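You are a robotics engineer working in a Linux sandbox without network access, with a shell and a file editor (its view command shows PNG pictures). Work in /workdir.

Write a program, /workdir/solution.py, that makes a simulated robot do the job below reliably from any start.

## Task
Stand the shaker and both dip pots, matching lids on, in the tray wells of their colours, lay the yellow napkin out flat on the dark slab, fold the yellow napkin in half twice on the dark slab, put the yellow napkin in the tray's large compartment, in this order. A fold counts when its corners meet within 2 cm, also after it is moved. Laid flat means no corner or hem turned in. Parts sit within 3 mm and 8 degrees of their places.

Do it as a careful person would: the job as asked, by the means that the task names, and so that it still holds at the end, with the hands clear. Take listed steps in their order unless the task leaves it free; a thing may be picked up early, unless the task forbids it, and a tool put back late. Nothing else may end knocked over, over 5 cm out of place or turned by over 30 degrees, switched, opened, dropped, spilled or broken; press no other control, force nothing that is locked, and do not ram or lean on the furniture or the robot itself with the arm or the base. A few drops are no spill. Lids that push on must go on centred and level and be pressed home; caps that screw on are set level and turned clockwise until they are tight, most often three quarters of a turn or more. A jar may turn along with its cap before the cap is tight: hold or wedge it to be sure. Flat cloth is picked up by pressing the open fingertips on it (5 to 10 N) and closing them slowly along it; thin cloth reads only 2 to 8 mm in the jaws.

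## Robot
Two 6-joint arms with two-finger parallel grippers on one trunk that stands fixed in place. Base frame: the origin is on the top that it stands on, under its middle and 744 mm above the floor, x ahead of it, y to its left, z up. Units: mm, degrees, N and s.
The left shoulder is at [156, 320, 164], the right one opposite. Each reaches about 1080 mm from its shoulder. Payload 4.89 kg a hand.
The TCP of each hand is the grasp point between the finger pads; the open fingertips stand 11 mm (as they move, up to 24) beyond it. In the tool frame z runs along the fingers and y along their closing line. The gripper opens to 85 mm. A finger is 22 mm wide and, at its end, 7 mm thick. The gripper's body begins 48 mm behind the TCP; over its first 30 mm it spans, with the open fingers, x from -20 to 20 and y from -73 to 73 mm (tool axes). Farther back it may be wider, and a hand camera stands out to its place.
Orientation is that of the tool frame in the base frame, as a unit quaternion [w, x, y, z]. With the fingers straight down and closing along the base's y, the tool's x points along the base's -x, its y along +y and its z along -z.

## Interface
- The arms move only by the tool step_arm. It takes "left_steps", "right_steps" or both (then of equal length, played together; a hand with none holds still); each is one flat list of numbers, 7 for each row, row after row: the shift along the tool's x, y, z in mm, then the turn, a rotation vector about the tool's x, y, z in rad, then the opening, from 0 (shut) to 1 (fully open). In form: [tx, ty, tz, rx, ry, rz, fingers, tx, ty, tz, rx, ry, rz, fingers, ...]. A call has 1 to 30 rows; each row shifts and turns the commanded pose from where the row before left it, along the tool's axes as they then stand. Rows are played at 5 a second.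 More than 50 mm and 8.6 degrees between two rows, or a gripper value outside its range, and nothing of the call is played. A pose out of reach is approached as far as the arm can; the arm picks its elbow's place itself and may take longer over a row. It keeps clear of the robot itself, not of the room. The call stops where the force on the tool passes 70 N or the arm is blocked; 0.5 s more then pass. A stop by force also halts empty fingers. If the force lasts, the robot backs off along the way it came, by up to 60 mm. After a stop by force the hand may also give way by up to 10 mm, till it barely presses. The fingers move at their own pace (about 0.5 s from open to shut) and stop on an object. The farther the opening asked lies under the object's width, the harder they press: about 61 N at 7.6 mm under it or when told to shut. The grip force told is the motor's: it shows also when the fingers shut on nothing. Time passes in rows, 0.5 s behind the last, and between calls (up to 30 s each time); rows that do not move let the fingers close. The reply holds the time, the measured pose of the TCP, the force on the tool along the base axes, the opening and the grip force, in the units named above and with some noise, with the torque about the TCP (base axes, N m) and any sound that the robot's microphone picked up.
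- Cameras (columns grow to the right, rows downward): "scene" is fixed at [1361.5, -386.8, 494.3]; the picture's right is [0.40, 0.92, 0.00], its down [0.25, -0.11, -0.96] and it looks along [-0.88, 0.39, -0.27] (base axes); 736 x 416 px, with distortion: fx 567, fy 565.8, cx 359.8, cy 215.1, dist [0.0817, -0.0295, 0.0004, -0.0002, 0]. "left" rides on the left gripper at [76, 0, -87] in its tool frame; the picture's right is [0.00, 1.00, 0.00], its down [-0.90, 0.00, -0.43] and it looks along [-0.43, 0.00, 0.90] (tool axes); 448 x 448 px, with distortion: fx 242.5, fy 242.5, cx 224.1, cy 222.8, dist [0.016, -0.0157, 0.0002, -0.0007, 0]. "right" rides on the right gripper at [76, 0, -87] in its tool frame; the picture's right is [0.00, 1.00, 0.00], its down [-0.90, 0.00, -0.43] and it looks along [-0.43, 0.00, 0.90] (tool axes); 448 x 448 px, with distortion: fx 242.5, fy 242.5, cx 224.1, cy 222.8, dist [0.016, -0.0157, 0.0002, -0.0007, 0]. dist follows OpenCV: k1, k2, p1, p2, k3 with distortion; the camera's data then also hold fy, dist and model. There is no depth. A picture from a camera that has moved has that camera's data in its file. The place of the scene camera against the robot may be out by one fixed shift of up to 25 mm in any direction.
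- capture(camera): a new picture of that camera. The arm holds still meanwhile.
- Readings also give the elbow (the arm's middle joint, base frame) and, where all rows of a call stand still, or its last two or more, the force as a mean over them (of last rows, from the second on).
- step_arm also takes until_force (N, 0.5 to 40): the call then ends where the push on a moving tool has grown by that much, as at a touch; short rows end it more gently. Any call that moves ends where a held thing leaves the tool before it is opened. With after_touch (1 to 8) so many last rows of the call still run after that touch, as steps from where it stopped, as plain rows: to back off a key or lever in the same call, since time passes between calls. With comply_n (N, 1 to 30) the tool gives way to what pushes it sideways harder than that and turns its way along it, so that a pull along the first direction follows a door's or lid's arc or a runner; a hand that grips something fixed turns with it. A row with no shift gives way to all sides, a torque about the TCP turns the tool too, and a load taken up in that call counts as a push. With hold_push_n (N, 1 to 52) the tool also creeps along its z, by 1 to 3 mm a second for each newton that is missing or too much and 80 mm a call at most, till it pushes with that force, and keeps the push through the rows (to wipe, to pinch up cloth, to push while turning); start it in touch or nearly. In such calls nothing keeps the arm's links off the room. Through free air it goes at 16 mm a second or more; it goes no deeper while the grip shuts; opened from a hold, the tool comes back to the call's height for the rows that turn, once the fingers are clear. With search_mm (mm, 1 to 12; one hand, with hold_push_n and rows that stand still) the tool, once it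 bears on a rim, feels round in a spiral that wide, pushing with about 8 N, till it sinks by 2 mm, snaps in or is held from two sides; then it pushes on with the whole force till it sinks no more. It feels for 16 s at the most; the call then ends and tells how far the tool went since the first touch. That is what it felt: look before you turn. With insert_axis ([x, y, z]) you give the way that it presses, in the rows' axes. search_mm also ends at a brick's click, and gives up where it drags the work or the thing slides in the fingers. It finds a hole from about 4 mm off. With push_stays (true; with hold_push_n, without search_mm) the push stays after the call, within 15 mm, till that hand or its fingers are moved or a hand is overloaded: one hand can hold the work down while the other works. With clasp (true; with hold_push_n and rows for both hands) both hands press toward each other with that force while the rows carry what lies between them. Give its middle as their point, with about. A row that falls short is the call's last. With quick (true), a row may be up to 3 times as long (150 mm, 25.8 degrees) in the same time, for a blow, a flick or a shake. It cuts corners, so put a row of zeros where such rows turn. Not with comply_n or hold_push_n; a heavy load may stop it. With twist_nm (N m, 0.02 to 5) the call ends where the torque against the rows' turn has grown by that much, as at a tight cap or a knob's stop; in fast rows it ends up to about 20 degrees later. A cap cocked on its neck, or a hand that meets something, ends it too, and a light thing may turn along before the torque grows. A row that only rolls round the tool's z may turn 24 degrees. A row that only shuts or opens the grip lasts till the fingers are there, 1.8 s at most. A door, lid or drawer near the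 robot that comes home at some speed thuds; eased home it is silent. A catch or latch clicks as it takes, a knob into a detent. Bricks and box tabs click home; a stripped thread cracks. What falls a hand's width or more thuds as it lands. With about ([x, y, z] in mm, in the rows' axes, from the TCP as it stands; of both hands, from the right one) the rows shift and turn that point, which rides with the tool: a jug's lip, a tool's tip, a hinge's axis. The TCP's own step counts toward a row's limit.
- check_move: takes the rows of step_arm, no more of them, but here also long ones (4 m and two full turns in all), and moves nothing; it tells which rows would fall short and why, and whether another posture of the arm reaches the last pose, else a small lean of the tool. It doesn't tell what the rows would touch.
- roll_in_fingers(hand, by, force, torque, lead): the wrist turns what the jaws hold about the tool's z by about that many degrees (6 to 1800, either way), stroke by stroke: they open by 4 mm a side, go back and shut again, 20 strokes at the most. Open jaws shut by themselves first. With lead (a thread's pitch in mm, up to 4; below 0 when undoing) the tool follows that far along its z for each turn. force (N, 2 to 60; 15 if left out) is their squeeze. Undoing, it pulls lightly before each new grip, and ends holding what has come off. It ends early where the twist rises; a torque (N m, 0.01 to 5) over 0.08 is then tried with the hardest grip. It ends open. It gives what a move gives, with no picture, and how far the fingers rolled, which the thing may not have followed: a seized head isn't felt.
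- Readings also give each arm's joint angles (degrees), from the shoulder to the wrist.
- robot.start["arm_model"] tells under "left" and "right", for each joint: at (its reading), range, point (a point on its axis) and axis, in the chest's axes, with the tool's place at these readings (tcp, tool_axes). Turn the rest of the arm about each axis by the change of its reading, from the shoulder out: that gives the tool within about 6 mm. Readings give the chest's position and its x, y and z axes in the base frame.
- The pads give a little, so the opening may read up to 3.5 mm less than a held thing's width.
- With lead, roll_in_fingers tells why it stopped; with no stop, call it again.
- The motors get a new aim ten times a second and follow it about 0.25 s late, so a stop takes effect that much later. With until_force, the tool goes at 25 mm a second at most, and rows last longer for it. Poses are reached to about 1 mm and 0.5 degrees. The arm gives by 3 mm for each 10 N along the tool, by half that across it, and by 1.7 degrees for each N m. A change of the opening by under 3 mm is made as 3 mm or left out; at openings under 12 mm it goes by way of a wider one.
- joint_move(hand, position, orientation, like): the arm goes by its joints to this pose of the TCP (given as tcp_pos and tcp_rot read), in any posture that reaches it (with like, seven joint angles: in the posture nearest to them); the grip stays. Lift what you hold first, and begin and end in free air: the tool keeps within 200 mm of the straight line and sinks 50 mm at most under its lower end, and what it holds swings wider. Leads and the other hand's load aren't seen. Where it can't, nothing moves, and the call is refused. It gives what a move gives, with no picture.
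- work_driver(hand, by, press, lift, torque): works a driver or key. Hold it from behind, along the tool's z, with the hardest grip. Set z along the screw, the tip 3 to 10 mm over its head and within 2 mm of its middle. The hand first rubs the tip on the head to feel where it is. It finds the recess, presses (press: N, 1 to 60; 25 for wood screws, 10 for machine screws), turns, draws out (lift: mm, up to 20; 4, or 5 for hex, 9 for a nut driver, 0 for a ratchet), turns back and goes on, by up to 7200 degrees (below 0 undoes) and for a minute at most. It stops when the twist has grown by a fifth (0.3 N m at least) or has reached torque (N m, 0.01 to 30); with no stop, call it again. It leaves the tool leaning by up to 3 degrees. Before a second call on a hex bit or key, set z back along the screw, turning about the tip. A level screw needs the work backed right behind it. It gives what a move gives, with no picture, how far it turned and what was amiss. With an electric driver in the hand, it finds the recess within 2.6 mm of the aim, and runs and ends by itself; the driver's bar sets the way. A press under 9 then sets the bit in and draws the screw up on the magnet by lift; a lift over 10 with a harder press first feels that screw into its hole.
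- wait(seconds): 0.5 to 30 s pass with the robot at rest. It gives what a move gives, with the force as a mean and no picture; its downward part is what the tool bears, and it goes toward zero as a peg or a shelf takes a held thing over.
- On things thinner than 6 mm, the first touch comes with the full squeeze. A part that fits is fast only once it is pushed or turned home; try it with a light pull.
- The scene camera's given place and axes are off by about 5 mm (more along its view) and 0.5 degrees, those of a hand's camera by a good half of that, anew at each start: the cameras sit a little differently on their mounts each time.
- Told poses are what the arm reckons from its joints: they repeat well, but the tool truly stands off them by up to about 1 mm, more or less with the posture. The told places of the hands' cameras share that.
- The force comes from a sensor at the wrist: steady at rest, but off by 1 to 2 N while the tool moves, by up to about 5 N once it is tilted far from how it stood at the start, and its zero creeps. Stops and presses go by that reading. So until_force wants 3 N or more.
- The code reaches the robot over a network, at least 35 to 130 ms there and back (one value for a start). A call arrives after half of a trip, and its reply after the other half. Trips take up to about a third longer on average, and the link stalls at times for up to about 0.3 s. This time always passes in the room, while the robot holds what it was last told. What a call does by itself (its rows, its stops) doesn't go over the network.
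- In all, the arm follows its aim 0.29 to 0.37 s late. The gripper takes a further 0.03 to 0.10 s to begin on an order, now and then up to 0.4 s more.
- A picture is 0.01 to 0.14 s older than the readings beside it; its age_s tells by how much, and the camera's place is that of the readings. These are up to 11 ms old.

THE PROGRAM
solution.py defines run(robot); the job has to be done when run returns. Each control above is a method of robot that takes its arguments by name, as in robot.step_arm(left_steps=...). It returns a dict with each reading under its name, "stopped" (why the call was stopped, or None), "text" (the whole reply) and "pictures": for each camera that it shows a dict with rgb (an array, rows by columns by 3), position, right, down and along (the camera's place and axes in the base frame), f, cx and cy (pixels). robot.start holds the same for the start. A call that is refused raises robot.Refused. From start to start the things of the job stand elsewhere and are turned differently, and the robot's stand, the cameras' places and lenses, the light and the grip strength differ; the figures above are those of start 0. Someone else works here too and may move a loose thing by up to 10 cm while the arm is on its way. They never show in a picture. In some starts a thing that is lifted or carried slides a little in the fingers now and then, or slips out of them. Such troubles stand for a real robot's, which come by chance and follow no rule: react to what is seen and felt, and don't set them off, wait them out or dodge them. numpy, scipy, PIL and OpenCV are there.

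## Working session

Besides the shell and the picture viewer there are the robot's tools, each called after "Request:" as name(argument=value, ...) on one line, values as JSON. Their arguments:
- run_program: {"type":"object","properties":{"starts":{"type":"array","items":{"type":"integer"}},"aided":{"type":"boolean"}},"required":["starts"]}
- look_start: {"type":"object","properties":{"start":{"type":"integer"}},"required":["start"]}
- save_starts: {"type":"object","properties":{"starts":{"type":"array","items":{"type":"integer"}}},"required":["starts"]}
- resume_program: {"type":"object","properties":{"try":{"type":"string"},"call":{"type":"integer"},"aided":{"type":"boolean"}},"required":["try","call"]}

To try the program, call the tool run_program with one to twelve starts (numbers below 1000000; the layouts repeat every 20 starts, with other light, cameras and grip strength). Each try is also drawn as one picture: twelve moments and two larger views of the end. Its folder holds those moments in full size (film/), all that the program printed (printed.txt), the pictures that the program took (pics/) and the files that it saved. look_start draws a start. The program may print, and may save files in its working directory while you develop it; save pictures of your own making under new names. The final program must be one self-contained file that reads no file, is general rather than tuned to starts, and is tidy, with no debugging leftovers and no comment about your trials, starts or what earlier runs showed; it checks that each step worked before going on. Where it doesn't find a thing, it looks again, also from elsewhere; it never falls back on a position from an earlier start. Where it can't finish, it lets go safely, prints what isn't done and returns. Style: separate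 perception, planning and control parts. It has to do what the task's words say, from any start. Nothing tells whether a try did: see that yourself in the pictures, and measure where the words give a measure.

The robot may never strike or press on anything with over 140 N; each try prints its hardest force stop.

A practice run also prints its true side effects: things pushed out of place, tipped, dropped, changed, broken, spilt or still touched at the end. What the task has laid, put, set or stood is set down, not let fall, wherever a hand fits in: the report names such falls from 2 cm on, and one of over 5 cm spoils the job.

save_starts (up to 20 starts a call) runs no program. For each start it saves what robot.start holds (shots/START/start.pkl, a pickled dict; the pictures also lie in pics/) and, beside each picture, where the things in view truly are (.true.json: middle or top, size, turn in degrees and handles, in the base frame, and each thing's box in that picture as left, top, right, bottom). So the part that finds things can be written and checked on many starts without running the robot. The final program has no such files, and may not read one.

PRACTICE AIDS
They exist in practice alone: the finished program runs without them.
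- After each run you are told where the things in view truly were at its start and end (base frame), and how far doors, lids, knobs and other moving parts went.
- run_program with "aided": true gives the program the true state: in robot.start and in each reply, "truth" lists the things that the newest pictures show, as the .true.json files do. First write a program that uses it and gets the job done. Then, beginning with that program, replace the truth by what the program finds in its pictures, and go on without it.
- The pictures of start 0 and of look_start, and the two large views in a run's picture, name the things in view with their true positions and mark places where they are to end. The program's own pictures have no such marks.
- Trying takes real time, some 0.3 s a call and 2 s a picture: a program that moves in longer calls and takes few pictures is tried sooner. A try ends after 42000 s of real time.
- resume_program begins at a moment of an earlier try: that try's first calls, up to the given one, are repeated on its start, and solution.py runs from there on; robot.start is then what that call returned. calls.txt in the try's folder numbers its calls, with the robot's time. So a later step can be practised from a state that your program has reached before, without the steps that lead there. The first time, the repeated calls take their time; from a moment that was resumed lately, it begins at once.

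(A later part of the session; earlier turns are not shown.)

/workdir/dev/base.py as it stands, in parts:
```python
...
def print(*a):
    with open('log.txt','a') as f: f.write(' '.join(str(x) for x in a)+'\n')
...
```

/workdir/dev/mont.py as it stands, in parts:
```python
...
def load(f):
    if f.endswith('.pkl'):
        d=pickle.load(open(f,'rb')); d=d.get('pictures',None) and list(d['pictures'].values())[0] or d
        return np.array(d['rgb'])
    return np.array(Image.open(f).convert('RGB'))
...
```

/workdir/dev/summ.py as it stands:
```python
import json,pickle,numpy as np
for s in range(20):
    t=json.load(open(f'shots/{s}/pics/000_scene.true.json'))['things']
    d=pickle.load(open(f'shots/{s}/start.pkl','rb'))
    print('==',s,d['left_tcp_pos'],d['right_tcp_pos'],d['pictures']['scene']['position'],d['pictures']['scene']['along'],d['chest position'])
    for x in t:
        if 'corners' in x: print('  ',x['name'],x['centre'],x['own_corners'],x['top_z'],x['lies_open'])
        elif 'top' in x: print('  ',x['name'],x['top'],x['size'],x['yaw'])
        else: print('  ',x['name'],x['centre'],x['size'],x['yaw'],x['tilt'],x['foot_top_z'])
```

Request:
run_program(starts=[9,29,49,69])

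```text
start 9: the program ran to its end; ended at 56 s after 501 calls; force stops 0; side effects: none; picture: runs/009_start9/film.png
truly, at the start (base frame, mm): bamboo tasting tray middle [323.0, 432.0, 1.0], turned -102.0 degrees; salsa pot middle [409.0, -265.0, 12.0], turned -143.0 degrees; salsa pot lid middle [321.0, -407.0, 4.0], turned 134.0 degrees; guacamole pot middle [431.0, -389.0, 12.0], turned 157.0 degrees; guacamole pot lid middle [156.0, -314.0, 4.0], turned 41.0 degrees; pepper shaker middle [313.0, -288.0, 21.0], turned 127.0 degrees; yellow napkin middle [323.0, 13.0, -4.0], its own corners [[328.0, 116.0, -9.0], [461.0, 162.0, -9.0], [391.0, 68.0, -7.0], [277.0, -161.0, -8.0]], 43% lying open; dark slab top [313.0, 25.0, -10.0], turned -96.0 degrees; tray's large compartment top [278.0, 441.0, -3.0], turned -102.0 degrees
truly, at the end (base frame, mm): bamboo tasting tray middle [323.0, 432.0, 1.0], turned -102.0 degrees; salsa pot middle [409.0, -265.0, 12.0], turned -143.0 degrees; salsa pot lid middle [321.0, -407.0, 4.0], turned 134.0 degrees; guacamole pot middle [431.0, -389.0, 12.0], turned 157.0 degrees; guacamole pot lid middle [156.0, -314.0, 4.0], turned 41.0 degrees; pepper shaker middle [313.0, -288.0, 21.0], turned 127.0 degrees; yellow napkin middle [323.0, 13.0, -4.0], its own corners [[328.0, 116.0, -9.0], [461.0, 162.0, -9.0], [391.0, 68.0, -7.0], [277.0, -161.0, -8.0]], 43% lying open; dark slab top [313.0, 25.0, -10.0], turned -96.0 degrees; tray's large compartment top [278.0, 441.0, -3.0], turned -102.0 degrees

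start 29: the program ran to its end; ended at 25 s after 501 calls; force stops 0; side effects: none; picture: runs/009_start29/film.png
truly, at the start (base frame, mm): bamboo tasting tray middle [323.0, 432.0, 1.0], turned -102.0 degrees; salsa pot middle [409.0, -265.0, 12.0], turned -143.0 degrees; salsa pot lid middle [322.0, -407.0, 4.0], turned 134.0 degrees; guacamole pot middle [431.0, -389.0, 12.0], turned 157.0 degrees; guacamole pot lid middle [156.0, -314.0, 4.0], turned 41.0 degrees; pepper shaker middle [313.0, -288.0, 21.0], turned 127.0 degrees; yellow napkin middle [323.0, 13.0, -4.0], its own corners [[328.0, 116.0, -9.0], [461.0, 163.0, -9.0], [391.0, 68.0, -7.0], [277.0, -161.0, -8.0]], 43% lying open; dark slab top [313.0, 25.0, -10.0], turned -96.0 degrees; tray's large compartment top [278.0, 441.0, -3.0], turned -102.0 degrees
truly, at the end (base frame, mm): bamboo tasting tray middle [323.0, 432.0, 1.0], turned -102.0 degrees; salsa pot middle [409.0, -265.0, 12.0], turned -143.0 degrees; salsa pot lid middle [322.0, -407.0, 4.0], turned 134.0 degrees; guacamole pot middle [431.0, -389.0, 12.0], turned 157.0 degrees; guacamole pot lid middle [156.0, -314.0, 4.0], turned 41.0 degrees; pepper shaker middle [313.0, -288.0, 21.0], turned 127.0 degrees; yellow napkin middle [323.0, 13.0, -4.0], its own corners [[328.0, 116.0, -9.0], [461.0, 163.0, -9.0], [391.0, 68.0, -7.0], [277.0, -161.0, -8.0]], 43% lying open; dark slab top [313.0, 25.0, -10.0], turned -96.0 degrees; tray's large compartment top [278.0, 441.0, -3.0], turned -102.0 degrees

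start 49: the program ran to its end; ended at 63 s after 501 calls; force stops 0; side effects: none; picture: runs/009_start49/film.png
truly, at the start (base frame, mm): bamboo tasting tray middle [323.0, 432.0, 1.0], turned -102.0 degrees; salsa pot middle [409.0, -265.0, 12.0], turned -143.0 degrees; salsa pot lid middle [321.0, -407.0, 4.0], turned 134.0 degrees; guacamole pot middle [431.0, -389.0, 12.0], turned 157.0 degrees; guacamole pot lid middle [156.0, -314.0, 4.0], turned 41.0 degrees; pepper shaker middle [313.0, -288.0, 21.0], turned 127.0 degrees; yellow napkin middle [323.0, 13.0, -4.0], its own corners [[328.0, 116.0, -9.0], [461.0, 162.0, -9.0], [391.0, 68.0, -7.0], [277.0, -161.0, -8.0]], 43% lying open; dark slab top [313.0, 25.0, -10.0], turned -96.0 degrees; tray's large compartment top [278.0, 441.0, -3.0], turned -102.0 degrees
truly, at the end (base frame, mm): bamboo tasting tray middle [323.0, 432.0, 1.0], turned -102.0 degrees; salsa pot middle [409.0, -265.0, 12.0], turned -143.0 degrees; salsa pot lid middle [321.0, -407.0, 4.0], turned 134.0 degrees; guacamole pot middle [431.0, -389.0, 12.0], turned 157.0 degrees; guacamole pot lid middle [156.0, -314.0, 4.0], turned 41.0 degrees; pepper shaker middle [313.0, -288.0, 21.0], turned 127.0 degrees; yellow napkin middle [323.0, 13.0, -4.0], its own corners [[328.0, 116.0, -9.0], [461.0, 162.0, -9.0], [391.0, 68.0, -7.0], [277.0, -161.0, -8.0]], 43% lying open; dark slab top [313.0, 25.0, -10.0], turned -96.0 degrees; tray's large compartment top [278.0, 441.0, -3.0], turned -102.0 degrees

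start 69: the program ran to its end; ended at 65 s after 501 calls; force stops 0; side effects: none; picture: runs/009_start69/film.png
truly, at the start (base frame, mm): bamboo tasting tray middle [323.0, 432.0, 1.0], turned -102.0 degrees; salsa pot middle [409.0, -265.0, 12.0], turned -143.0 degrees; salsa pot lid middle [322.0, -407.0, 4.0], turned 134.0 degrees; guacamole pot middle [431.0, -389.0, 12.0], turned 157.0 degrees; guacamole pot lid middle [156.0, -314.0, 4.0], turned 41.0 degrees; pepper shaker middle [313.0, -288.0, 21.0], turned 127.0 degrees; yellow napkin middle [323.0, 13.0, -4.0], its own corners [[328.0, 116.0, -9.0], [461.0, 163.0, -9.0], [391.0, 68.0, -7.0], [277.0, -161.0, -8.0]], 43% lying open; dark slab top [313.0, 25.0, -10.0], turned -96.0 degrees; tray's large compartment top [278.0, 441.0, -3.0], turned -102.0 degrees
truly, at the end (base frame, mm): bamboo tasting tray middle [323.0, 432.0, 1.0], turned -102.0 degrees; salsa pot middle [409.0, -265.0, 12.0], turned -143.0 degrees; salsa pot lid middle [322.0, -407.0, 4.0], turned 134.0 degrees; guacamole pot middle [431.0, -389.0, 12.0], turned 157.0 degrees; guacamole pot lid middle [156.0, -314.0, 4.0], turned 41.0 degrees; pepper shaker middle [313.0, -288.0, 21.0], turned 127.0 degrees; yellow napkin middle [323.0, 13.0, -4.0], its own corners [[328.0, 116.0, -9.0], [461.0, 163.0, -9.0], [391.0, 68.0, -7.0], [277.0, -161.0, -8.0]], 43% lying open; dark slab top [313.0, 25.0, -10.0], turned -96.0 degrees; tray's large compartment top [278.0, 441.0, -3.0], turned -102.0 degrees
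```

View /workdir/dev/a.png

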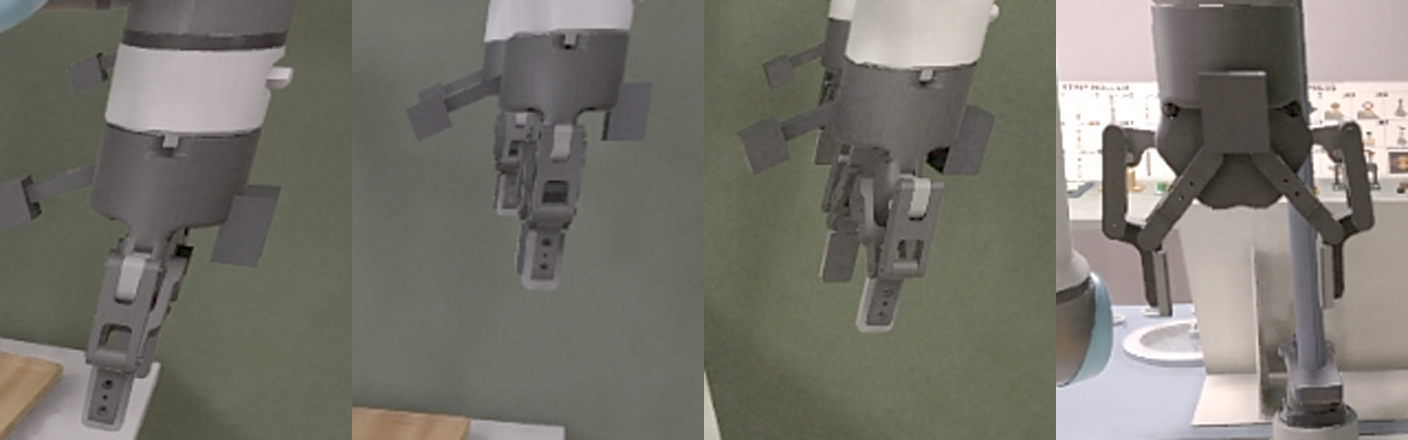

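```bash
cd /workdir && ls && cat dev/base.py && cat dev/kin.py
```

```text
dev
pics
runs
shots
solution.py
start0
import numpy as np, cv2, time, pickle
from scipy.spatial.transform import Rotation as Rot

def quat_to_R(q): return Rot.from_quat([q[1],q[2],q[3],q[0]]).as_matrix()
R_DOWN=np.diag([-1.,1,-1])
def toolR(yaw=0,tilt=0,roll=0):
    return Rot.from_euler('z',yaw,degrees=True).as_matrix()@R_DOWN@Rot.from_euler('y',tilt,degrees=True).as_matrix()@Rot.from_euler('x',roll,degrees=True).as_matrix()
class Bot:
    def __init__(s,robot):
        s.r=robot; s.last=robot.start; s.cmd={}; s.open={}; s.n=0
        for h in('left','right'):
            s.sync(h); s.open[h]=min(1.0,robot.start[h+'_width']/85) if robot.start[h+'_grip_force']<5 else 0.0
    def pos(s,h): return np.array(s.last[h+'_tcp_pos'],float)
    def rot(s,h): return quat_to_R(s.last[h+'_tcp_rot'])
    def sync(s,h): s.cmd[h]=(s.pos(h),s.rot(h))
    def rows(s,h,poses):
        p,R=s.cmd[h]; out=[]
        for q,Q,o in poses:
            out+=list(R.T@(q-p))+list(Rot.from_matrix(R.T@Q).as_rotvec())+[o]
            p,R=q,Q
        return [float(v) for v in out]
    def play(s,paths,**kw):
        n=len(next(iter(paths.values())))
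        for i in range(0,n,30):
            a={h+'_steps':s.rows(h,P[i:i+30]) for h,P in paths.items()}
            s.last=s.r.step_arm(**a,**kw)
            for h,P in paths.items():
                q,Q,o=P[i:i+30][-1]; s.cmd[h]=(q,Q); s.open[h]=o
            if s.last['stopped'] or kw:
                for h in paths: s.sync(h)
            if s.last['stopped']:
                print('STOP',s.last['stopped']); break
        return s.last
    def line(s,goals,step=45,astep=8,**kw):
        G={}
        for h,g in goals.items():
            g=list(g)+[None]*(3-len(g))
            p,R=s.cmd[h]
            G[h]=(p if g[0] is None else np.array(g[0],float),R if g[1] is None else g[1],s.open[h] if g[2] is None else g[2])
        n=1
        for h,(q,Q,o) in G.items():
            p,R=s.cmd[h]
            n=max(n,int(np.ceil(np.linalg.norm(q-p)/step)),int(np.ceil(np.degrees(Rot.from_matrix(R.T@Q).magnitude())/astep)))
        paths={}
        for h,(q,Q,o) in G.items():
            p,R=s.cmd[h]; rv=Rot.from_matrix(R.T@Q).as_rotvec()
            paths[h]=[(p+(q-p)*t,R@Rot.from_rotvec(rv*t).as_matrix(),o) for t in np.arange(1,n+1)/n]
        return s.play(paths,**kw)
    def go(s,h,p=None,R=None,o=None,**kw): return s.line({h:(p,R,o)},**kw)
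    def cap(s,c,name=None):
        r=s.r.capture(camera=c); s.lastcap=r
        if name: pickle.dump(r,open(name+'.pkl','wb'))
        return r['pictures'][c]
    def show(s,h,tag=''):
        L=s.last
        print(tag,'t',L['time'],h,L[h+'_tcp_pos'],'cmd',np.round(s.cmd[h][0],1),'F',L[h+'_ft_force'],'w',L[h+'_width'],'g',L[h+'_grip_force'],'q',L[h+'_joint angles'],L['stopped'])
def truth(r,name):
    for t in r['truth'] if isinstance(r['truth'],list) else r['truth']['things']:
        if t['name']==name: return t
def nap(b):
    t=truth(b.last,'yellow napkin'); print('   napkin',t['own_corners'],'top',t['top_z'],'open',t['lies_open']); return np.array(t['own_corners'])
def touch(b,h,depth=30,f=4,step=3):
    p,R=b.cmd[h]
    return b.go(h,p+[0,0,-depth],step=step,until_force=f)
def pinch(b,h,o0,n=8,f=7):
    p,R=b.cmd[h]
    return b.play({h:[(p,R,o0)]*3+[(p,R,o) for o in np.linspace(o0,0,n+1)[1:]]+[(p,R,0)]*2},hold_push_n=f)
def unit(v): v=np.array(v,float); return v/np.linalg.norm(v)
def yaw_for(d,near=0):
    y=np.degrees(np.arctan2(d[1],d[0]))-90
    return (y-near+90)%180-90+near
def startno():
    import os; return int(os.getcwd().split('start')[-1].split('_')[0])
def pinch2(b,h,seq,f=7):
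    p,R=b.cmd[h]
    return b.play({h:[(p,R,o) for o in seq]},hold_push_n=f)
def ext(w):
    return np.interp(w,[0,12,30,43.3,55.4,68.5,85.3],[23.7,23.9,23.3,22,19.7,16.3,10.5])
def project(pic,P):
    d=np.asarray(P,float)-pic['position']
    z=d@pic['along']; x=d@pic['right']/z; y=d@pic['down']/z
    k1,k2,p1,p2,k3=pic['dist']; r2=np.minimum(x*x+y*y,2.2); g=1+k1*r2+k2*r2*r2
    u=x*g+2*p1*x*y+p2*(r2+2*x*x); v=y*g+p1*(r2+2*y*y)+2*p2*x*y
    return np.stack([np.where(z>1,u*pic['f']+pic['cx'],-1e4),np.where(z>1,v*pic['fy']+pic['cy'],-1e4)],-1)
def ortho(pic,c,z,half=260,res=1.0):
    a=np.arange(-half,half,res)
    X,Y=np.meshgrid(c[0]+a,c[1]+a,indexing='ij')
    uv=project(pic,np.stack([X,Y,np.full_like(X,z)],-1)).astype(np.float32)
    return cv2.remap(np.asarray(pic['rgb']),uv[...,0],uv[...,1],cv2.INTER_LINEAR)
def save(n,im): cv2.imwrite(n+'.png',im[...,::-1])
def top(b,name,h='right'):
    s=np.array(truth(b.r.start,'dark slab')['top']); o='left' if h=='right' else 'right'; sg=1 if o=='left' else -1
    b.line({o:([420,sg*420,300],toolR(0),1),h:([s[0]+60,s[1],380],toolR(0,20),1)})
    pic=b.cap(h); save(name,ortho(pic,s,s[2])); return nap(b)
def ppinch(b,h,xy,R,w0=38,press=2.0,n=4,zt=None,tag=''):
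    """position-controlled pinch"""
    z0=truth(b.r.start,'dark slab')['top'][2]
    b.go(h,[xy[0],xy[1],z0+70],R,w0/85); b.go(h,[xy[0],xy[1],z0+32])
    touch(b,h,f=3,depth=15); p=b.pos(h); zc=p[2]-ext(w0)
    path=[(np.array([xy[0],xy[1],zc+ext(w0)-press]),R,w0/85)]*2
    for w in list(np.linspace(w0,13,n+1)[1:])+[0,0,0]:
        path.append((np.array([xy[0],xy[1],zc+ext(w)-press]),R,w/85))
    b.play({h:path}); b.show(h,'pinch'+tag)
    b.go(h,[xy[0],xy[1],zc+ext(0)+8]); b.show(h,'up'+tag)
    return zc
def refpts(C):
    a=np.array([353+276j,160-44j]); q=C[[1,3],0]+1j*C[[1,3],1]; r=(q[1]-q[0])/(a[1]-a[0]); r/=abs(r)
    f=lambda z:(lambda w:np.array([w.real,w.imag,0]))(q[0]+r*(z-a[0]))
    return f(179+260j),f(365+160j)
_log=[]
def print(*a):
    with open('log.txt','a') as f: f.write(' '.join(str(x) for x in a)+'\n')
def brief(b,h,tag=''):
    L=b.last; print(tag,'t',L['time'],'z',L[h+'_tcp_pos'][2],'Fz',L[h+'_ft_force'][2],'w',L[h+'_width'],'g',L[h+'_grip_force'],(L['stopped'] or '')[:60])
import numpy as np
SIDE={'right':1.0,'left':-1.0}
LIM=np.array([[-170,170],[-95,112],[2,164],[-66,273],[-170,170],[-175,175]],float)
def ik(h,p,R):
    """vectorised: p (...,3), R (...,3,3) -> q (...,6), frames"""
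    m=np.array([1,SIDE[h],1.]); p=np.asarray(p,float)*m; xt=R[...,0]*m; zt=R[...,2]*m
    B=np.array([60,-420,164.]); Z=np.array([0,0,1.])
    W=p-242*zt; rel=W-B; rho=np.hypot(rel[...,0],rel[...,1])
    a=np.arctan2(rel[...,1],rel[...,0])-np.arcsin(np.clip(134/np.maximum(rho,1e-6),0,1))
    er=np.stack([np.cos(a),np.sin(a),0*a],-1); el=np.cross(Z,er)
    d=np.cross(zt,el); d/=np.linalg.norm(d,axis=-1,keepdims=True)+1e-12
    dot=lambda u,v:(u*v).sum(-1)
    q5=np.arccos(np.clip(dot(zt,el),-1,1)); q6=np.arctan2(dot(xt,np.cross(d,zt)),-dot(xt,d))
    P4=W-100*d-127*el; r=dot(P4-B,er); z=(P4-B)[...,2]
    c=(r*r+z*z-425**2-392**2)/(2*425*392); q3=np.arccos(np.clip(c,-1,1))
    q2=np.arctan2(r,z)-np.arctan2(392*np.sin(q3),425+392*np.cos(q3))
    q4=q2+q3+np.pi/2-((np.arctan2(dot(d,er),d[...,2])+np.pi/2)%(2*np.pi)-np.pi/2)
    q=np.degrees(np.stack([(a+np.pi)%(2*np.pi)-np.pi,q2,q3,q4,q5,q6],-1))
    ok=(rho>136)&(abs(c)<1)
    up=np.sin(q2)[...,None]*er+np.cos(q2)[...,None]*Z; E=B+425*up; yt=np.cross(zt,xt); B=B+0*E
    caps={'shoulder':(B+38*el,B+158*el,60),'upper':(B+138*el,B+138*el+400*up,50),'elbow':(E+27*el,E+147*el,55),
      'fore':(E+7*el,P4,38),'w1':(P4-20*el,P4+120*el,40),'w2':(W-110*d,W+10*d,40),'w3':(W-20*zt,p-142*zt,40),
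      'body':(p-142*zt,p-80*zt,40),'links':(p-55*zt-52*yt,p-55*zt+52*yt,22),'tips':(p-42*yt,p+42*yt,14),
      'cam':(p+76*xt-95*zt,p+76*xt-95*zt,28),'box':(p-55*xt-95*zt,p-55*xt-95*zt,25),'base':(B-164*Z,B+20*Z,60)}
    return q,ok,{k:(v[0]*m,v[1]*m,v[2]) for k,v in caps.items()}
POLE={'foot':([0,0,0],[0,0,40],50),'plate':([-90,0,90],[55,0,90],26),'shaft':([-5,0,100],[-170,0,800],18)}
def segdist(p1,q1,p2,q2):
    p1,q1,p2,q2=[np.asarray(v,float) for v in (p1,q1,p2,q2)]
    d1=q1-p1; d2=q2-p2; r=p1-p2; dot=lambda u,v:(u*v).sum(-1)
    a=dot(d1,d1)+1e-9; e=dot(d2,d2)+1e-9; f=dot(d2,r); c=dot(d1,r); b=dot(d1,d2)
    s=np.clip((b*f-c*e)/(a*e-b*b+1e-9),0,1); t=np.clip((b*s+f)/e,0,1); s=np.clip((b*t-c)/a,0,1)
    return np.linalg.norm(r+d1*s[...,None]-d2*t[...,None],axis=-1)
```

```bash
cd /workdir && cat solution.py | tail -60 && ls runs && ls runs/009_start9 && python3 dev/summ.py | head -80
```

```text
    return zc
def refpts(C):
    a=np.array([353+276j,160-44j]); q=C[[1,3],0]+1j*C[[1,3],1]; r=(q[1]-q[0])/(a[1]-a[0]); r/=abs(r)
    f=lambda z:(lambda w:np.array([w.real,w.imag,0]))(q[0]+r*(z-a[0]))
    return f(179+260j),f(365+160j)
_log=[]
def print(*a):
    with open('log.txt','a') as f: f.write(' '.join(str(x) for x in a)+'\n')
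def brief(b,h,tag=''):
    L=b.last; print(tag,'t',L['time'],'z',L[h+'_tcp_pos'][2],'Fz',L[h+'_ft_force'][2],'w',L[h+'_width'],'g',L[h+'_grip_force'],(L['stopped'] or '')[:60])
import numpy as np
SIDE={'right':1.0,'left':-1.0}
LIM=np.array([[-170,170],[-95,112],[2,164],[-66,273],[-170,170],[-175,175]],float)
def ik(h,p,R):
    """vectorised: p (...,3), R (...,3,3) -> q (...,6), frames"""
    m=np.array([1,SIDE[h],1.]); p=np.asarray(p,float)*m; xt=R[...,0]*m; zt=R[...,2]*m
    B=np.array([60,-420,164.]); Z=np.array([0,0,1.])
    W=p-242*zt; rel=W-B; rho=np.hypot(rel[...,0],rel[...,1])
    a=np.arctan2(rel[...,1],rel[...,0])-np.arcsin(np.clip(134/np.maximum(rho,1e-6),0,1))
    er=np.stack([np.cos(a),np.sin(a),0*a],-1); el=np.cross(Z,er)
    d=np.cross(zt,el); d/=np.linalg.norm(d,axis=-1,keepdims=True)+1e-12
    dot=lambda u,v:(u*v).sum(-1)
    q5=np.arccos(np.clip(dot(zt,el),-1,1)); q6=np.arctan2(dot(xt,np.cross(d,zt)),-dot(xt,d))
    P4=W-100*d-127*el; r=dot(P4-B,er); z=(P4-B)[...,2]
    c=(r*r+z*z-425**2-392**2)/(2*425*392); q3=np.arccos(np.clip(c,-1,1))
    q2=np.arctan2(r,z)-np.arctan2(392*np.sin(q3),425+392*np.cos(q3))
    q4=q2+q3+np.pi/2-((np.arctan2(dot(d,er),d[...,2])+np.pi/2)%(2*np.pi)-np.pi/2)
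    q=np.degrees(np.stack([(a+np.pi)%(2*np.pi)-np.pi,q2,q3,q4,q5,q6],-1))
    ok=(rho>136)&(abs(c)<1)
    up=np.sin(q2)[...,None]*er+np.cos(q2)[...,None]*Z; E=B+425*up; yt=np.cross(zt,xt); B=B+0*E
    caps={'shoulder':(B+38*el,B+158*el,60),'upper':(B+138*el,B+138*el+400*up,50),'elbow':(E+27*el,E+147*el,55),
      'fore':(E+7*el,P4,38),'w1':(P4-20*el,P4+120*el,40),'w2':(W-110*d,W+10*d,40),'w3':(W-20*zt,p-142*zt,40),
      'body':(p-142*zt,p-80*zt,40),'links':(p-55*zt-52*yt,p-55*zt+52*yt,22),'tips':(p-42*yt,p+42*yt,14),
      'cam':(p+76*xt-95*zt,p+76*xt-95*zt,28),'box':(p-55*xt-95*zt,p-55*xt-95*zt,25),'base':(B-164*Z,B+20*Z,60)}
    return q,ok,{k:(v[0]*m,v[1]*m,v[2]) for k,v in caps.items()}
POLE={'foot':([0,0,0],[0,0,40],50),'plate':([-90,0,90],[55,0,90],26),'shaft':([-5,0,100],[-170,0,800],18)}
def segdist(p1,q1,p2,q2):
    p1,q1,p2,q2=[np.asarray(v,float) for v in (p1,q1,p2,q2)]
    d1=q1-p1; d2=q2-p2; r=p1-p2; dot=lambda u,v:(u*v).sum(-1)
    a=dot(d1,d1)+1e-9; e=dot(d2,d2)+1e-9; f=dot(d2,r); c=dot(d1,r); b=dot(d1,d2)
    s=np.clip((b*f-c*e)/(a*e-b*b+1e-9),0,1); t=np.clip((b*s+f)/e,0,1); s=np.clip((b*t-c)/a,0,1)
    return np.linalg.norm(r+d1*s[...,None]-d2*t[...,None],axis=-1)
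def run(robot):
    import re
    b=Bot(robot); k=startno()//20; rng=np.random.default_rng(k); out=[]
    h,o=('right','left') if k%2==0 else ('left','right'); sg=SIDE[h]
    other=[([400,450,250],0),([400,450,250],0),([420,100,100],0),([330,150,40],60)][k]
    b.line({h:([420,-300*sg,250],toolR(0)),o:(np.array(other[0])*[1,sg,1],toolR(other[1]*sg))})
    p0,R0=b.pos(h),b.rot(h); b.sync(h)
    for i in range(500):
        if k<2:
            if i%3: a=rng.uniform(-60,110); r=rng.uniform(100,230); t=np.array([60+r*np.cos(np.radians(a)),-420+r*np.sin(np.radians(a)),rng.uniform(15,150)])
            else: t=np.array([rng.uniform(-100,120),rng.uniform(-150,100),rng.uniform(15,200)])
        else: t=np.array(other[0])+rng.uniform(-1,1,3)*[120,120,0]+[0,0,rng.uniform(-20,60)]
        t=t*[1,sg,1]
        R=Rot.from_rotvec(np.append(rng.normal(0,0.3,2),0)).as_matrix()@toolR(rng.uniform(-130,130))
        mid=np.array([t[0]+rng.uniform(100,250),t[1]+rng.uniform(-100,100)-(150*sg if k>1 else 0),t[2]+rng.uniform(0,150)])
        r=robot.check_move(**{h+'_steps':b.rows(h,[(p0,R,1),(mid,R,1),(t,R,1)])})
        out.append((h,p0,mid,t,R,r['text'],b.pos(o),b.rot(o)))
    pickle.dump(out,open('cm.pkl','wb'))
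002_start1
003_start1
004_start1
005_start1
005_start21
005_start41
005_start61
006_start109
006_start129
006_start149
006_start169
006_start189
006_start209
006_start229
006_start29
006_start49
006_start69
006_start89
006_start9
007_start109
007_start29
007_start49
007_start69
007_start89
007_start9
008_start9
009_start29
009_start49
009_start69
009_start9
calls.txt
cm.pkl
film
film.png
pics
printed.txt
solution.py
== 0 [418.9, 578.7, 270.3] [653.6, -282.3, 271.4] [1361.5 -386.8  494.3] [-0.8806  0.3874 -0.2729] [0.0, 0.3, 163.9]
   bamboo tasting tray [371.0, 497.0, 5.0] [229.0, 314.0, 19.0] -59.0 0 [-4.0, 15.0]
   salsa pot [-82.0, -144.0, 16.0] [53.0, 53.0, 40.0] 50.0 0 [-4.0, 36.0]
   salsa pot lid [80.0, -99.0, 8.0] [53.0, 53.0, 26.0] -134.0 0 [-4.0, 21.0]
   guacamole pot [105.0, -299.0, 16.0] [53.0, 53.0, 40.0] -128.0 0 [-4.0, 36.0]
   guacamole pot lid [194.0, -242.0, 8.0] [53.0, 53.0, 26.0] -53.0 0 [-4.0, 21.0]
   pepper shaker [-87.0, 60.0, 24.0] [48.0, 48.0, 57.0] -142.0 0 [-4.0, 53.0]
   yellow napkin [242.0, 128.0, 1.0] [[304.0, 209.0, -3.0], [441.0, 174.0, -4.0], [328.0, 133.0, -2.0], [105.0, 13.0, -3.0]] 21.0 0.43
   dark slab [222.0, 125.0, -4.0] [420.0, 420.0] -122.0
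   tray's large compartment [335.0, 476.0, 1.0] [215.0, 217.0] -59.0
== 1 [490.6, 520.1, 286.2] [474.4, 16.6, 286.2] [ 937.2 -526.1  487. ] [-0.6503  0.6075 -0.4562] [0.0, 0.1, 163.8]
   bamboo tasting tray [312.0, 471.0, 7.0] [237.0, 326.0, 20.0] -170.0 0 [-3.0, 17.0]
   salsa pot [359.0, -258.0, 18.0] [55.0, 55.0, 41.0] -30.0 0 [-3.0, 38.0]
   salsa pot lid [431.0, -149.0, 10.0] [55.0, 55.0, 27.0] -138.0 0 [-3.0, 24.0]
   guacamole pot [449.0, -337.0, 18.0] [55.0, 55.0, 41.0] 132.0 0 [-3.0, 38.0]
   guacamole pot lid [229.0, -128.0, 10.0] [55.0, 55.0, 27.0] 9.0 0 [-3.0, 24.0]
   pepper shaker [187.0, -247.0, 27.0] [49.0, 49.0, 59.0] 53.0 0 [-3.0, 56.0]
   yellow napkin [213.0, 129.0, 2.0] [[220.0, 231.0, -2.0], [353.0, 276.0, -3.0], [281.0, 181.0, 0.0], [160.0, -44.0, -3.0]] 23.0 0.43
   dark slab [284.0, 98.0, -3.0] [420.0, 420.0] -92.0
   tray's large compartment [304.0, 514.0, 3.0] [223.0, 225.0] -170.0
== 2 [571.2, 534.1, 306.9] [474.1, -24.7, 335.1] [1131.2  327.3  577.3] [-0.8875 -0.1563 -0.4336] [-0.0, -0.0, 164.0]
   bamboo tasting tray [295.0, 448.0, 7.0] [226.0, 311.0, 19.0] 180.0 0 [-2.0, 17.0]
   salsa pot [378.0, -238.0, 18.0] [53.0, 53.0, 40.0] -100.0 0 [-2.0, 38.0]
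   salsa pot lid [160.0, -249.0, 11.0] [53.0, 53.0, 25.0] -72.0 0 [-2.0, 23.0]
   guacamole pot [115.0, -133.0, 18.0] [53.0, 53.0, 40.0] -111.0 0 [-2.0, 38.0]
   guacamole pot lid [216.0, -370.0, 11.0] [53.0, 53.0, 25.0] 45.0 0 [-2.0, 23.0]
   pepper shaker [18.0, -190.0, 26.0] [47.0, 47.0, 57.0] 72.0 0 [-2.0, 55.0]
   yellow napkin [248.0, 85.0, 4.0] [[270.0, 184.0, -1.0], [409.0, 209.0, -1.0], [324.0, 126.0, 1.0], [172.0, -79.0, -1.0]] 24.0 0.43
   dark slab [269.0, 64.0, -2.0] [420.0, 420.0] -101.0
   tray's large compartment [296.0, 490.0, 4.0] [213.0, 215.0] 180.0
== 3 [587.6, 496.2, 313.1] [437.6, -507.5, 302.9] [1186.3 -397.7  331.6] [-0.8922  0.3975 -0.2142] [-0.1, -0.1, 164.0]
   bamboo tasting tray [333.0, 426.0, 7.0] [256.0, 352.0, 21.0] 80.0 0 [-4.0, 17.0]
   salsa pot [157.0, -191.0, 18.0] [60.0, 60.0, 45.0] -175.0 0 [-4.0, 41.0]
   salsa pot lid [303.0, -176.0, 10.0] [60.0, 60.0, 29.0] 78.0 0 [-4.0, 25.0]
   guacamole pot [440.0, -232.0, 18.0] [60.0, 60.0, 45.0] -1.0 0 [-4.0, 41.0]
   guacamole pot lid [411.0, -432.0, 10.0] [60.0, 60.0, 29.0] 34.0 0 [-4.0, 25.0]
   pepper shaker [313.0, -323.0, 28.0] [53.0, 53.0, 64.0] 124.0 0 [-4.0, 60.0]
   yellow napkin [249.0, 75.0, 1.0] [[246.0, 177.0, -3.0], [375.0, 234.0, -4.0], [313.0, 133.0, -1.0], [217.0, -102.0, -3.0]] 22.0 0.44
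   dark slab [300.0, 54.0, -4.0] [420.0, 420.0] -93.0
   tray's large compartment [380.0, 419.0, 2.0] [241.0, 243.0] 80.0
== 4 [531.8, 521.3, 240.1] [557.2, -65.7, 246.6] [1289.4   19.6  406.7] [-0.9558  0.0776 -0.2837] [-0.1, -0.1, 164.0]
   bamboo tasting tray [379.0, 457.0, 5.0] [249.0, 342.0, 21.0] 152.0 0 [-5.0, 16.0]
   salsa pot [67.0, -159.0, 17.0] [58.0, 58.0, 44.0] -101.0 0 [-5.0, 39.0]
   salsa pot lid [173.0, -348.0, 9.0] [58.0, 58.0, 28.0] -137.0 0 [-5.0, 23.0]
   guacamole pot [434.0, -200.0, 17.0] [58.0, 58.0, 44.0] -57.0 0 [-5.0, 39.0]
   guacamole pot lid [344.0, -374.0, 9.0] [58.0, 58.0, 28.0] 150.0 0 [-5.0, 23.0]
   pepper shaker [221.0, -188.0, 26.0] [52.0, 52.0, 62.0] -128.0 0 [-5.0, 57.0]
   yellow napkin [263.0, 79.0, 1.0] [[279.0, 180.0, -4.0], [415.0, 213.0, -4.0], [336.0, 127.0, -2.0], [199.0, -89.0, -4.0]] 21.0 0.43
   dark slab [307.0, 65.0, -5.0] [420.0, 420.0] -96.0
   tray's large compartment [400.0, 498.0, 1.0] [234.0, 236.0] 152.0
== 5 [578.5, 399.0, 300.4] [555.6, -78.5, 294.0] [  823.5 -1038.1   655.3] [-0.45    0.778  -0.4385] [0.1, 0.0, 163.9]
   bamboo tasting tray [463.0, 421.0, 4.0] [249.0, 342.0, 21.0] 165.0 0 [-6.0, 14.0]
   salsa pot [7.0, -131.0, 16.0] [58.0, 58.0, 44.0] -96.0 0 [-6.0, 37.0]
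   salsa pot lid [219.0, -428.0, 8.0] [58.0, 58.0, 28.0] 159.0 0 [-6.0, 22.0]
   guacamole pot [333.0, -335.0, 16.0] [58.0, 58.0, 44.0] -44.0 0 [-6.0, 37.0]
   guacamole pot lid [149.0, -209.0, 8.0] [58.0, 58.0, 28.0] 102.0 0 [-6.0, 22.0]
   pepper shaker [407.0, -252.0, 25.0] [52.0, 52.0, 62.0] 47.0 0 [-6.0, 56.0]
   yellow napkin [297.0, 36.0, -1.0] [[315.0, 137.0, -5.0], [452.0, 169.0, -6.0], [372.0, 81.0, -4.0], [227.0, -129.0, -5.0]] 20.0 0.43
   dark slab [318.0, 6.0, -6.0] [420.0, 420.0] -100.0
   tray's large compartment [475.0, 466.0, 0.0] [234.0, 237.0] 165.0
== 6 [411.6, 526.4, 295.2] [473.9, 13.0, 327.1] [1546.7  -42.3  541.5] [-0.9428  0.0712 -0.3257] [-0.0, 0.1, 163.9]
   bamboo tasting tray [334.0, 441.0, -1.0] [224.0, 307.0, 19.0] 90.0 0 [-10.0, 9.0]
   salsa pot [436.0, -158.0, 10.0] [52.0, 52.0, 39.0] 157.0 0 [-10.0, 29.0]
   salsa pot lid [182.0, -325.0, 3.0] [52.0, 52.0, 25.0] -112.0 0 [-10.0, 15.0]
   guacamole pot [258.0, -238.0, 10.0] [52.0, 52.0, 39.0] -60.0 0 [-10.0, 29.0]
   guacamole pot lid [206.0, -137.0, 3.0] [52.0, 52.0, 25.0] 31.0 0 [-10.0, 15.0]
   pepper shaker [453.0, -391.0, 18.0] [47.0, 47.0, 56.0] 62.0 0 [-10.0, 46.0]
   yellow napkin [376.0, 109.0, -4.0] [[390.0, 211.0, -9.0], [526.0, 248.0, -9.0], [449.0, 157.0, -7.0], [314.0, -60.0, -8.0]] 16.0 0.43
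   dark slab [340.0, 89.0, -10.0] [420.0, 420.0] -96.0
   tray's large compartment [375.0, 441.0, -4.0] [210.0, 212.0] 90.0
== 7 [527.0, 193.2, 286.4] [569.9, -199.2, 257.0] [ 623.4 -821.   490.2] [-0.4477  0.7514 -0.4847] [-0.2, -0.2, 164.0]
   bamboo tasting tray [310.0, 314.0, 2.0] [234.0, 322.0, 19.0] 177.0 0 [-8.0, 12.0]
   salsa pot [309.0, -326.0, 13.0] [55.0, 55.0, 41.0] 110.0 0 [-8.0, 33.0]
   salsa pot lid [560.0, -299.0, 5.0] [55.0, 55.0, 26.0] -119.0 0 [-8.0, 18.0]
   guacamole pot [473.0, -299.0, 13.0] [55.0, 55.0, 41.0] 88.0 0 [-8.0, 33.0]
   guacamole pot lid [182.0, -310.0, 5.0] [55.0, 55.0, 26.0] -81.0 0 [-8.0, 18.0]
   pepper shaker [450.0, -438.0, 21.0] [49.0, 49.0, 58.0] -66.0 0 [-8.0, 51.0]
   yellow napkin [313.0, -41.0, -2.0] [[306.0, 61.0, -7.0], [433.0, 124.0, -7.0], [375.0, 20.0, -5.0], [283.0, -219.0, -6.0]] 18.0 0.44
   dark slab [324.0, -70.0, -8.0] [420.0, 420.0] -88.0
   tray's large compartment [313.0, 358.0, -2.0] [220.0, 222.0] 177.0Traceback (most recent call last):
  File "/workdir/dev/summ.py", line 5, in <module>
    print('==',s,d['left_tcp_pos'],d['right_tcp_pos'],d['pictures']['scene']['position'],d['pictures']['scene']['along'],d['chest position'])
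    ~~~~~^^^^^^^^^^^^^^^^^^^^^^^^^^^^^^^^^^^^^^^^^^^^^^^^^^^^^^^^^^^^^^^^^^^^^^^^^^^^^^^^^^^^^^^^^^^^^^^^^^^^^^^^^^^^^^^^^^^^^^^^^^^^^^^^^^^^
BrokenPipeError: [Errno 32] Broken pipe
```

View /workdir/start0/pics/000_scene.png

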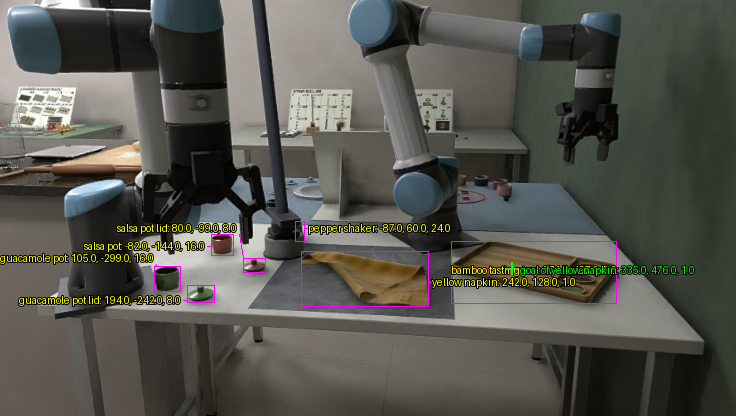

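```bash
cd /workdir && cat dev/e4.py && cat dev/mont.py && python3 -c "
import json
d=json.load(open('shots/1/pics/'+sorted(__import__('os').listdir('shots/1/pics'))[-1]))
print(json.dumps(d)[:3500])"; ls shots/1 shots/1/pics
```

```text
def run(robot):
    b=Bot(robot); t0=time.time(); k=startno()//20
    w0,edge,press=[(38,8,2),(38,0,2),(38,-6,2),(30,4,2),(46,8,2),(38,8,1)][k%6]; mode=k//6
    S=np.array(truth(robot.start,'dark slab')['top']); z0=S[2]
    C=top(b,'t0'); F2,F0=refpts(C); c1=C[1]*[1,1,0]
    u=unit(F2-c1); v=np.array([-u[1],u[0],0])
    b.go('right',[350,-250,250],toolR(0))
    pl=c1+u*16+v*(w0/2+edge)
    yl=yaw_for(v,180-90-1e-3)
    if mode==0:
        pr=F2-u*22+v*(w0/2+edge); ur=-u; yr=yaw_for(v,0)
    else:
        ur=unit(F2-C[2]*[1,1,0]); vr=np.array([-ur[1],ur[0],0]); pr=C[2]*[1,1,0]+ur*16+vr*(w0/2+edge); yr=yaw_for(vr,-40)
    print('yaws',yl,yr)
    ppinch(b,'right',pr,toolR(yr),w0,press); b.cap('right','p0')
    if mode==1:
        pr=pr+[-70,-30,0]; b.go('right',[pr[0],pr[1],z0+70],step=25)
    b.go('left',[450,300,200],toolR(yl-180))
    ppinch(b,'left',pl,toolR(yl-180),w0,press); b.cap('left','p1')
    D=np.linalg.norm(pl-pr)-3 if mode==0 else 262
    a=np.degrees(np.arctan2(u[1],u[0])); dl=(270-a+180)%360-180
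    a=np.degrees(np.arctan2(ur[1],ur[0])); dr=(90-a+180)%360-180
    b.line({'left':([pl[0],pl[1],z0+200],),'right':([pr[0],pr[1],z0+200],)},step=30)
    yc=S[1]+135
    b.line({'left':([S[0],yc,z0+400],toolR(yl-180+dl)),'right':([S[0],yc-D,z0+400],toolR(yr+dr))},step=25,astep=6)
    b.last=robot.wait(seconds=1); b.cap('scene','s0'); b.show('left'); b.show('right'); nap(b)
    def both(x,z,**kw): b.line({'left':([x,yc,z0+z],),'right':([x,yc-D,z0+z],)},**kw)
    both(S[0]-130,380,step=20); b.last=robot.wait(seconds=1);b.cap('scene','s1')
    both(S[0]-80,300,step=20); both(S[0]+170,40,step=20); both(S[0]+180,28,step=20); b.cap('scene','s2');b.show('left'); b.show('right')
    b.line({'left':(None,None,0.35),'right':(None,None,0.35)}); both(S[0]+190,100,step=20)
    top(b,'t1')
    print(time.time()-t0)
import sys,pickle,numpy as np,cv2
from PIL import Image
def load(f):
    if f.endswith('.pkl'):
        d=pickle.load(open(f,'rb')); d=d.get('pictures',None) and list(d['pictures'].values())[0] or d
        return np.array(d['rgb'])
    return np.array(Image.open(f).convert('RGB'))
out,cols,sc=sys.argv[1],int(sys.argv[2]),float(sys.argv[3])
ims=[load(f) for f in sys.argv[4:]]
ims=[cv2.resize(i,None,fx=sc,fy=sc,interpolation=cv2.INTER_CUBIC if sc>1 else cv2.INTER_AREA) for i in ims]
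h=max(i.shape[0] for i in ims); w=max(i.shape[1] for i in ims)
W=np.zeros((h*((len(ims)+cols-1)//cols),w*cols,3),np.uint8)
for k,i in enumerate(ims):
    i=i.copy(); cv2.putText(i,sys.argv[4+k].split('/')[-1].rsplit('.',1)[0],(3,14),cv2.FONT_HERSHEY_SIMPLEX,0.45,(0,255,255),1)
    W[(k//cols)*h:(k//cols)*h+i.shape[0],(k%cols)*w:(k%cols)*w+i.shape[1]]=i
Image.fromarray(W).save(out)
{"time_s": 0.0, "things": [{"name": "bamboo tasting tray", "centre": [312.0, 471.0, 7.0], "size": [237.0, 326.0, 20.0], "yaw": -170.0, "tilt": 0, "foot_top_z": [-3.0, 17.0], "box": [405, 152, 548, 221]}, {"name": "salsa pot", "centre": [359.0, -258.0, 18.0], "size": [55.0, 55.0, 41.0], "yaw": -30.0, "tilt": 0, "foot_top_z": [-3.0, 38.0], "box": [205, 287, 245, 330]}, {"name": "salsa pot lid", "centre": [431.0, -149.0, 10.0], "size": [55.0, 55.0, 27.0], "yaw": -138.0, "tilt": 0, "foot_top_z": [-3.0, 24.0], "box": [294, 295, 329, 320]}, {"name": "guacamole pot", "centre": [449.0, -337.0, 18.0], "size": [55.0, 55.0, 41.0], "yaw": 132.0, "tilt": 0, "foot_top_z": [-3.0, 38.0], "box": [182, 340, 228, 392]}, {"name": "guacamole pot lid", "centre": [229.0, -128.0, 10.0], "size": [55.0, 55.0, 27.0], "yaw": 9.0, "tilt": 0, "foot_top_z": [-3.0, 24.0], "box": [239, 243, 269, 264]}, {"name": "pepper shaker", "centre": [187.0, -247.0, 27.0], "size": [49.0, 49.0, 59.0], "yaw": 53.0, "tilt": 0, "foot_top_z": [-3.0, 56.0], "box": [167, 238, 199, 280]}, {"name": "yellow napkin", "centre": [213.0, 129.0, 2.0], "corners": [[353.0, 276.0, -3.0], [179.0, 260.0, 5.0], [108.0, -24.0, 6.0], [160.0, -44.0, -3.0]], "top_z": 23.0, "own_corners": [[220.0, 231.0, -2.0], [353.0, 276.0, -3.0], [281.0, 181.0, 0.0], [160.0, -44.0, -3.0]], "lies_open": 0.43, "box": [261, 185, 442, 232]}, {"name": "dark slab", "top": [284.0, 98.0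, -3.0], "size": [420.0, 420.0], "yaw": -92.0}, {"name": "tray's large compartment", "top": [304.0, 514.0, 3.0], "size": [223.0, 225.0], "yaw": -170.0}]}
shots/1:
pics
start.pkl

shots/1/pics:
000_left.json
000_left.png
000_left.true.json
000_right.json
000_right.png
000_right.true.json
000_scene.json
000_scene.png
000_scene.true.json
```

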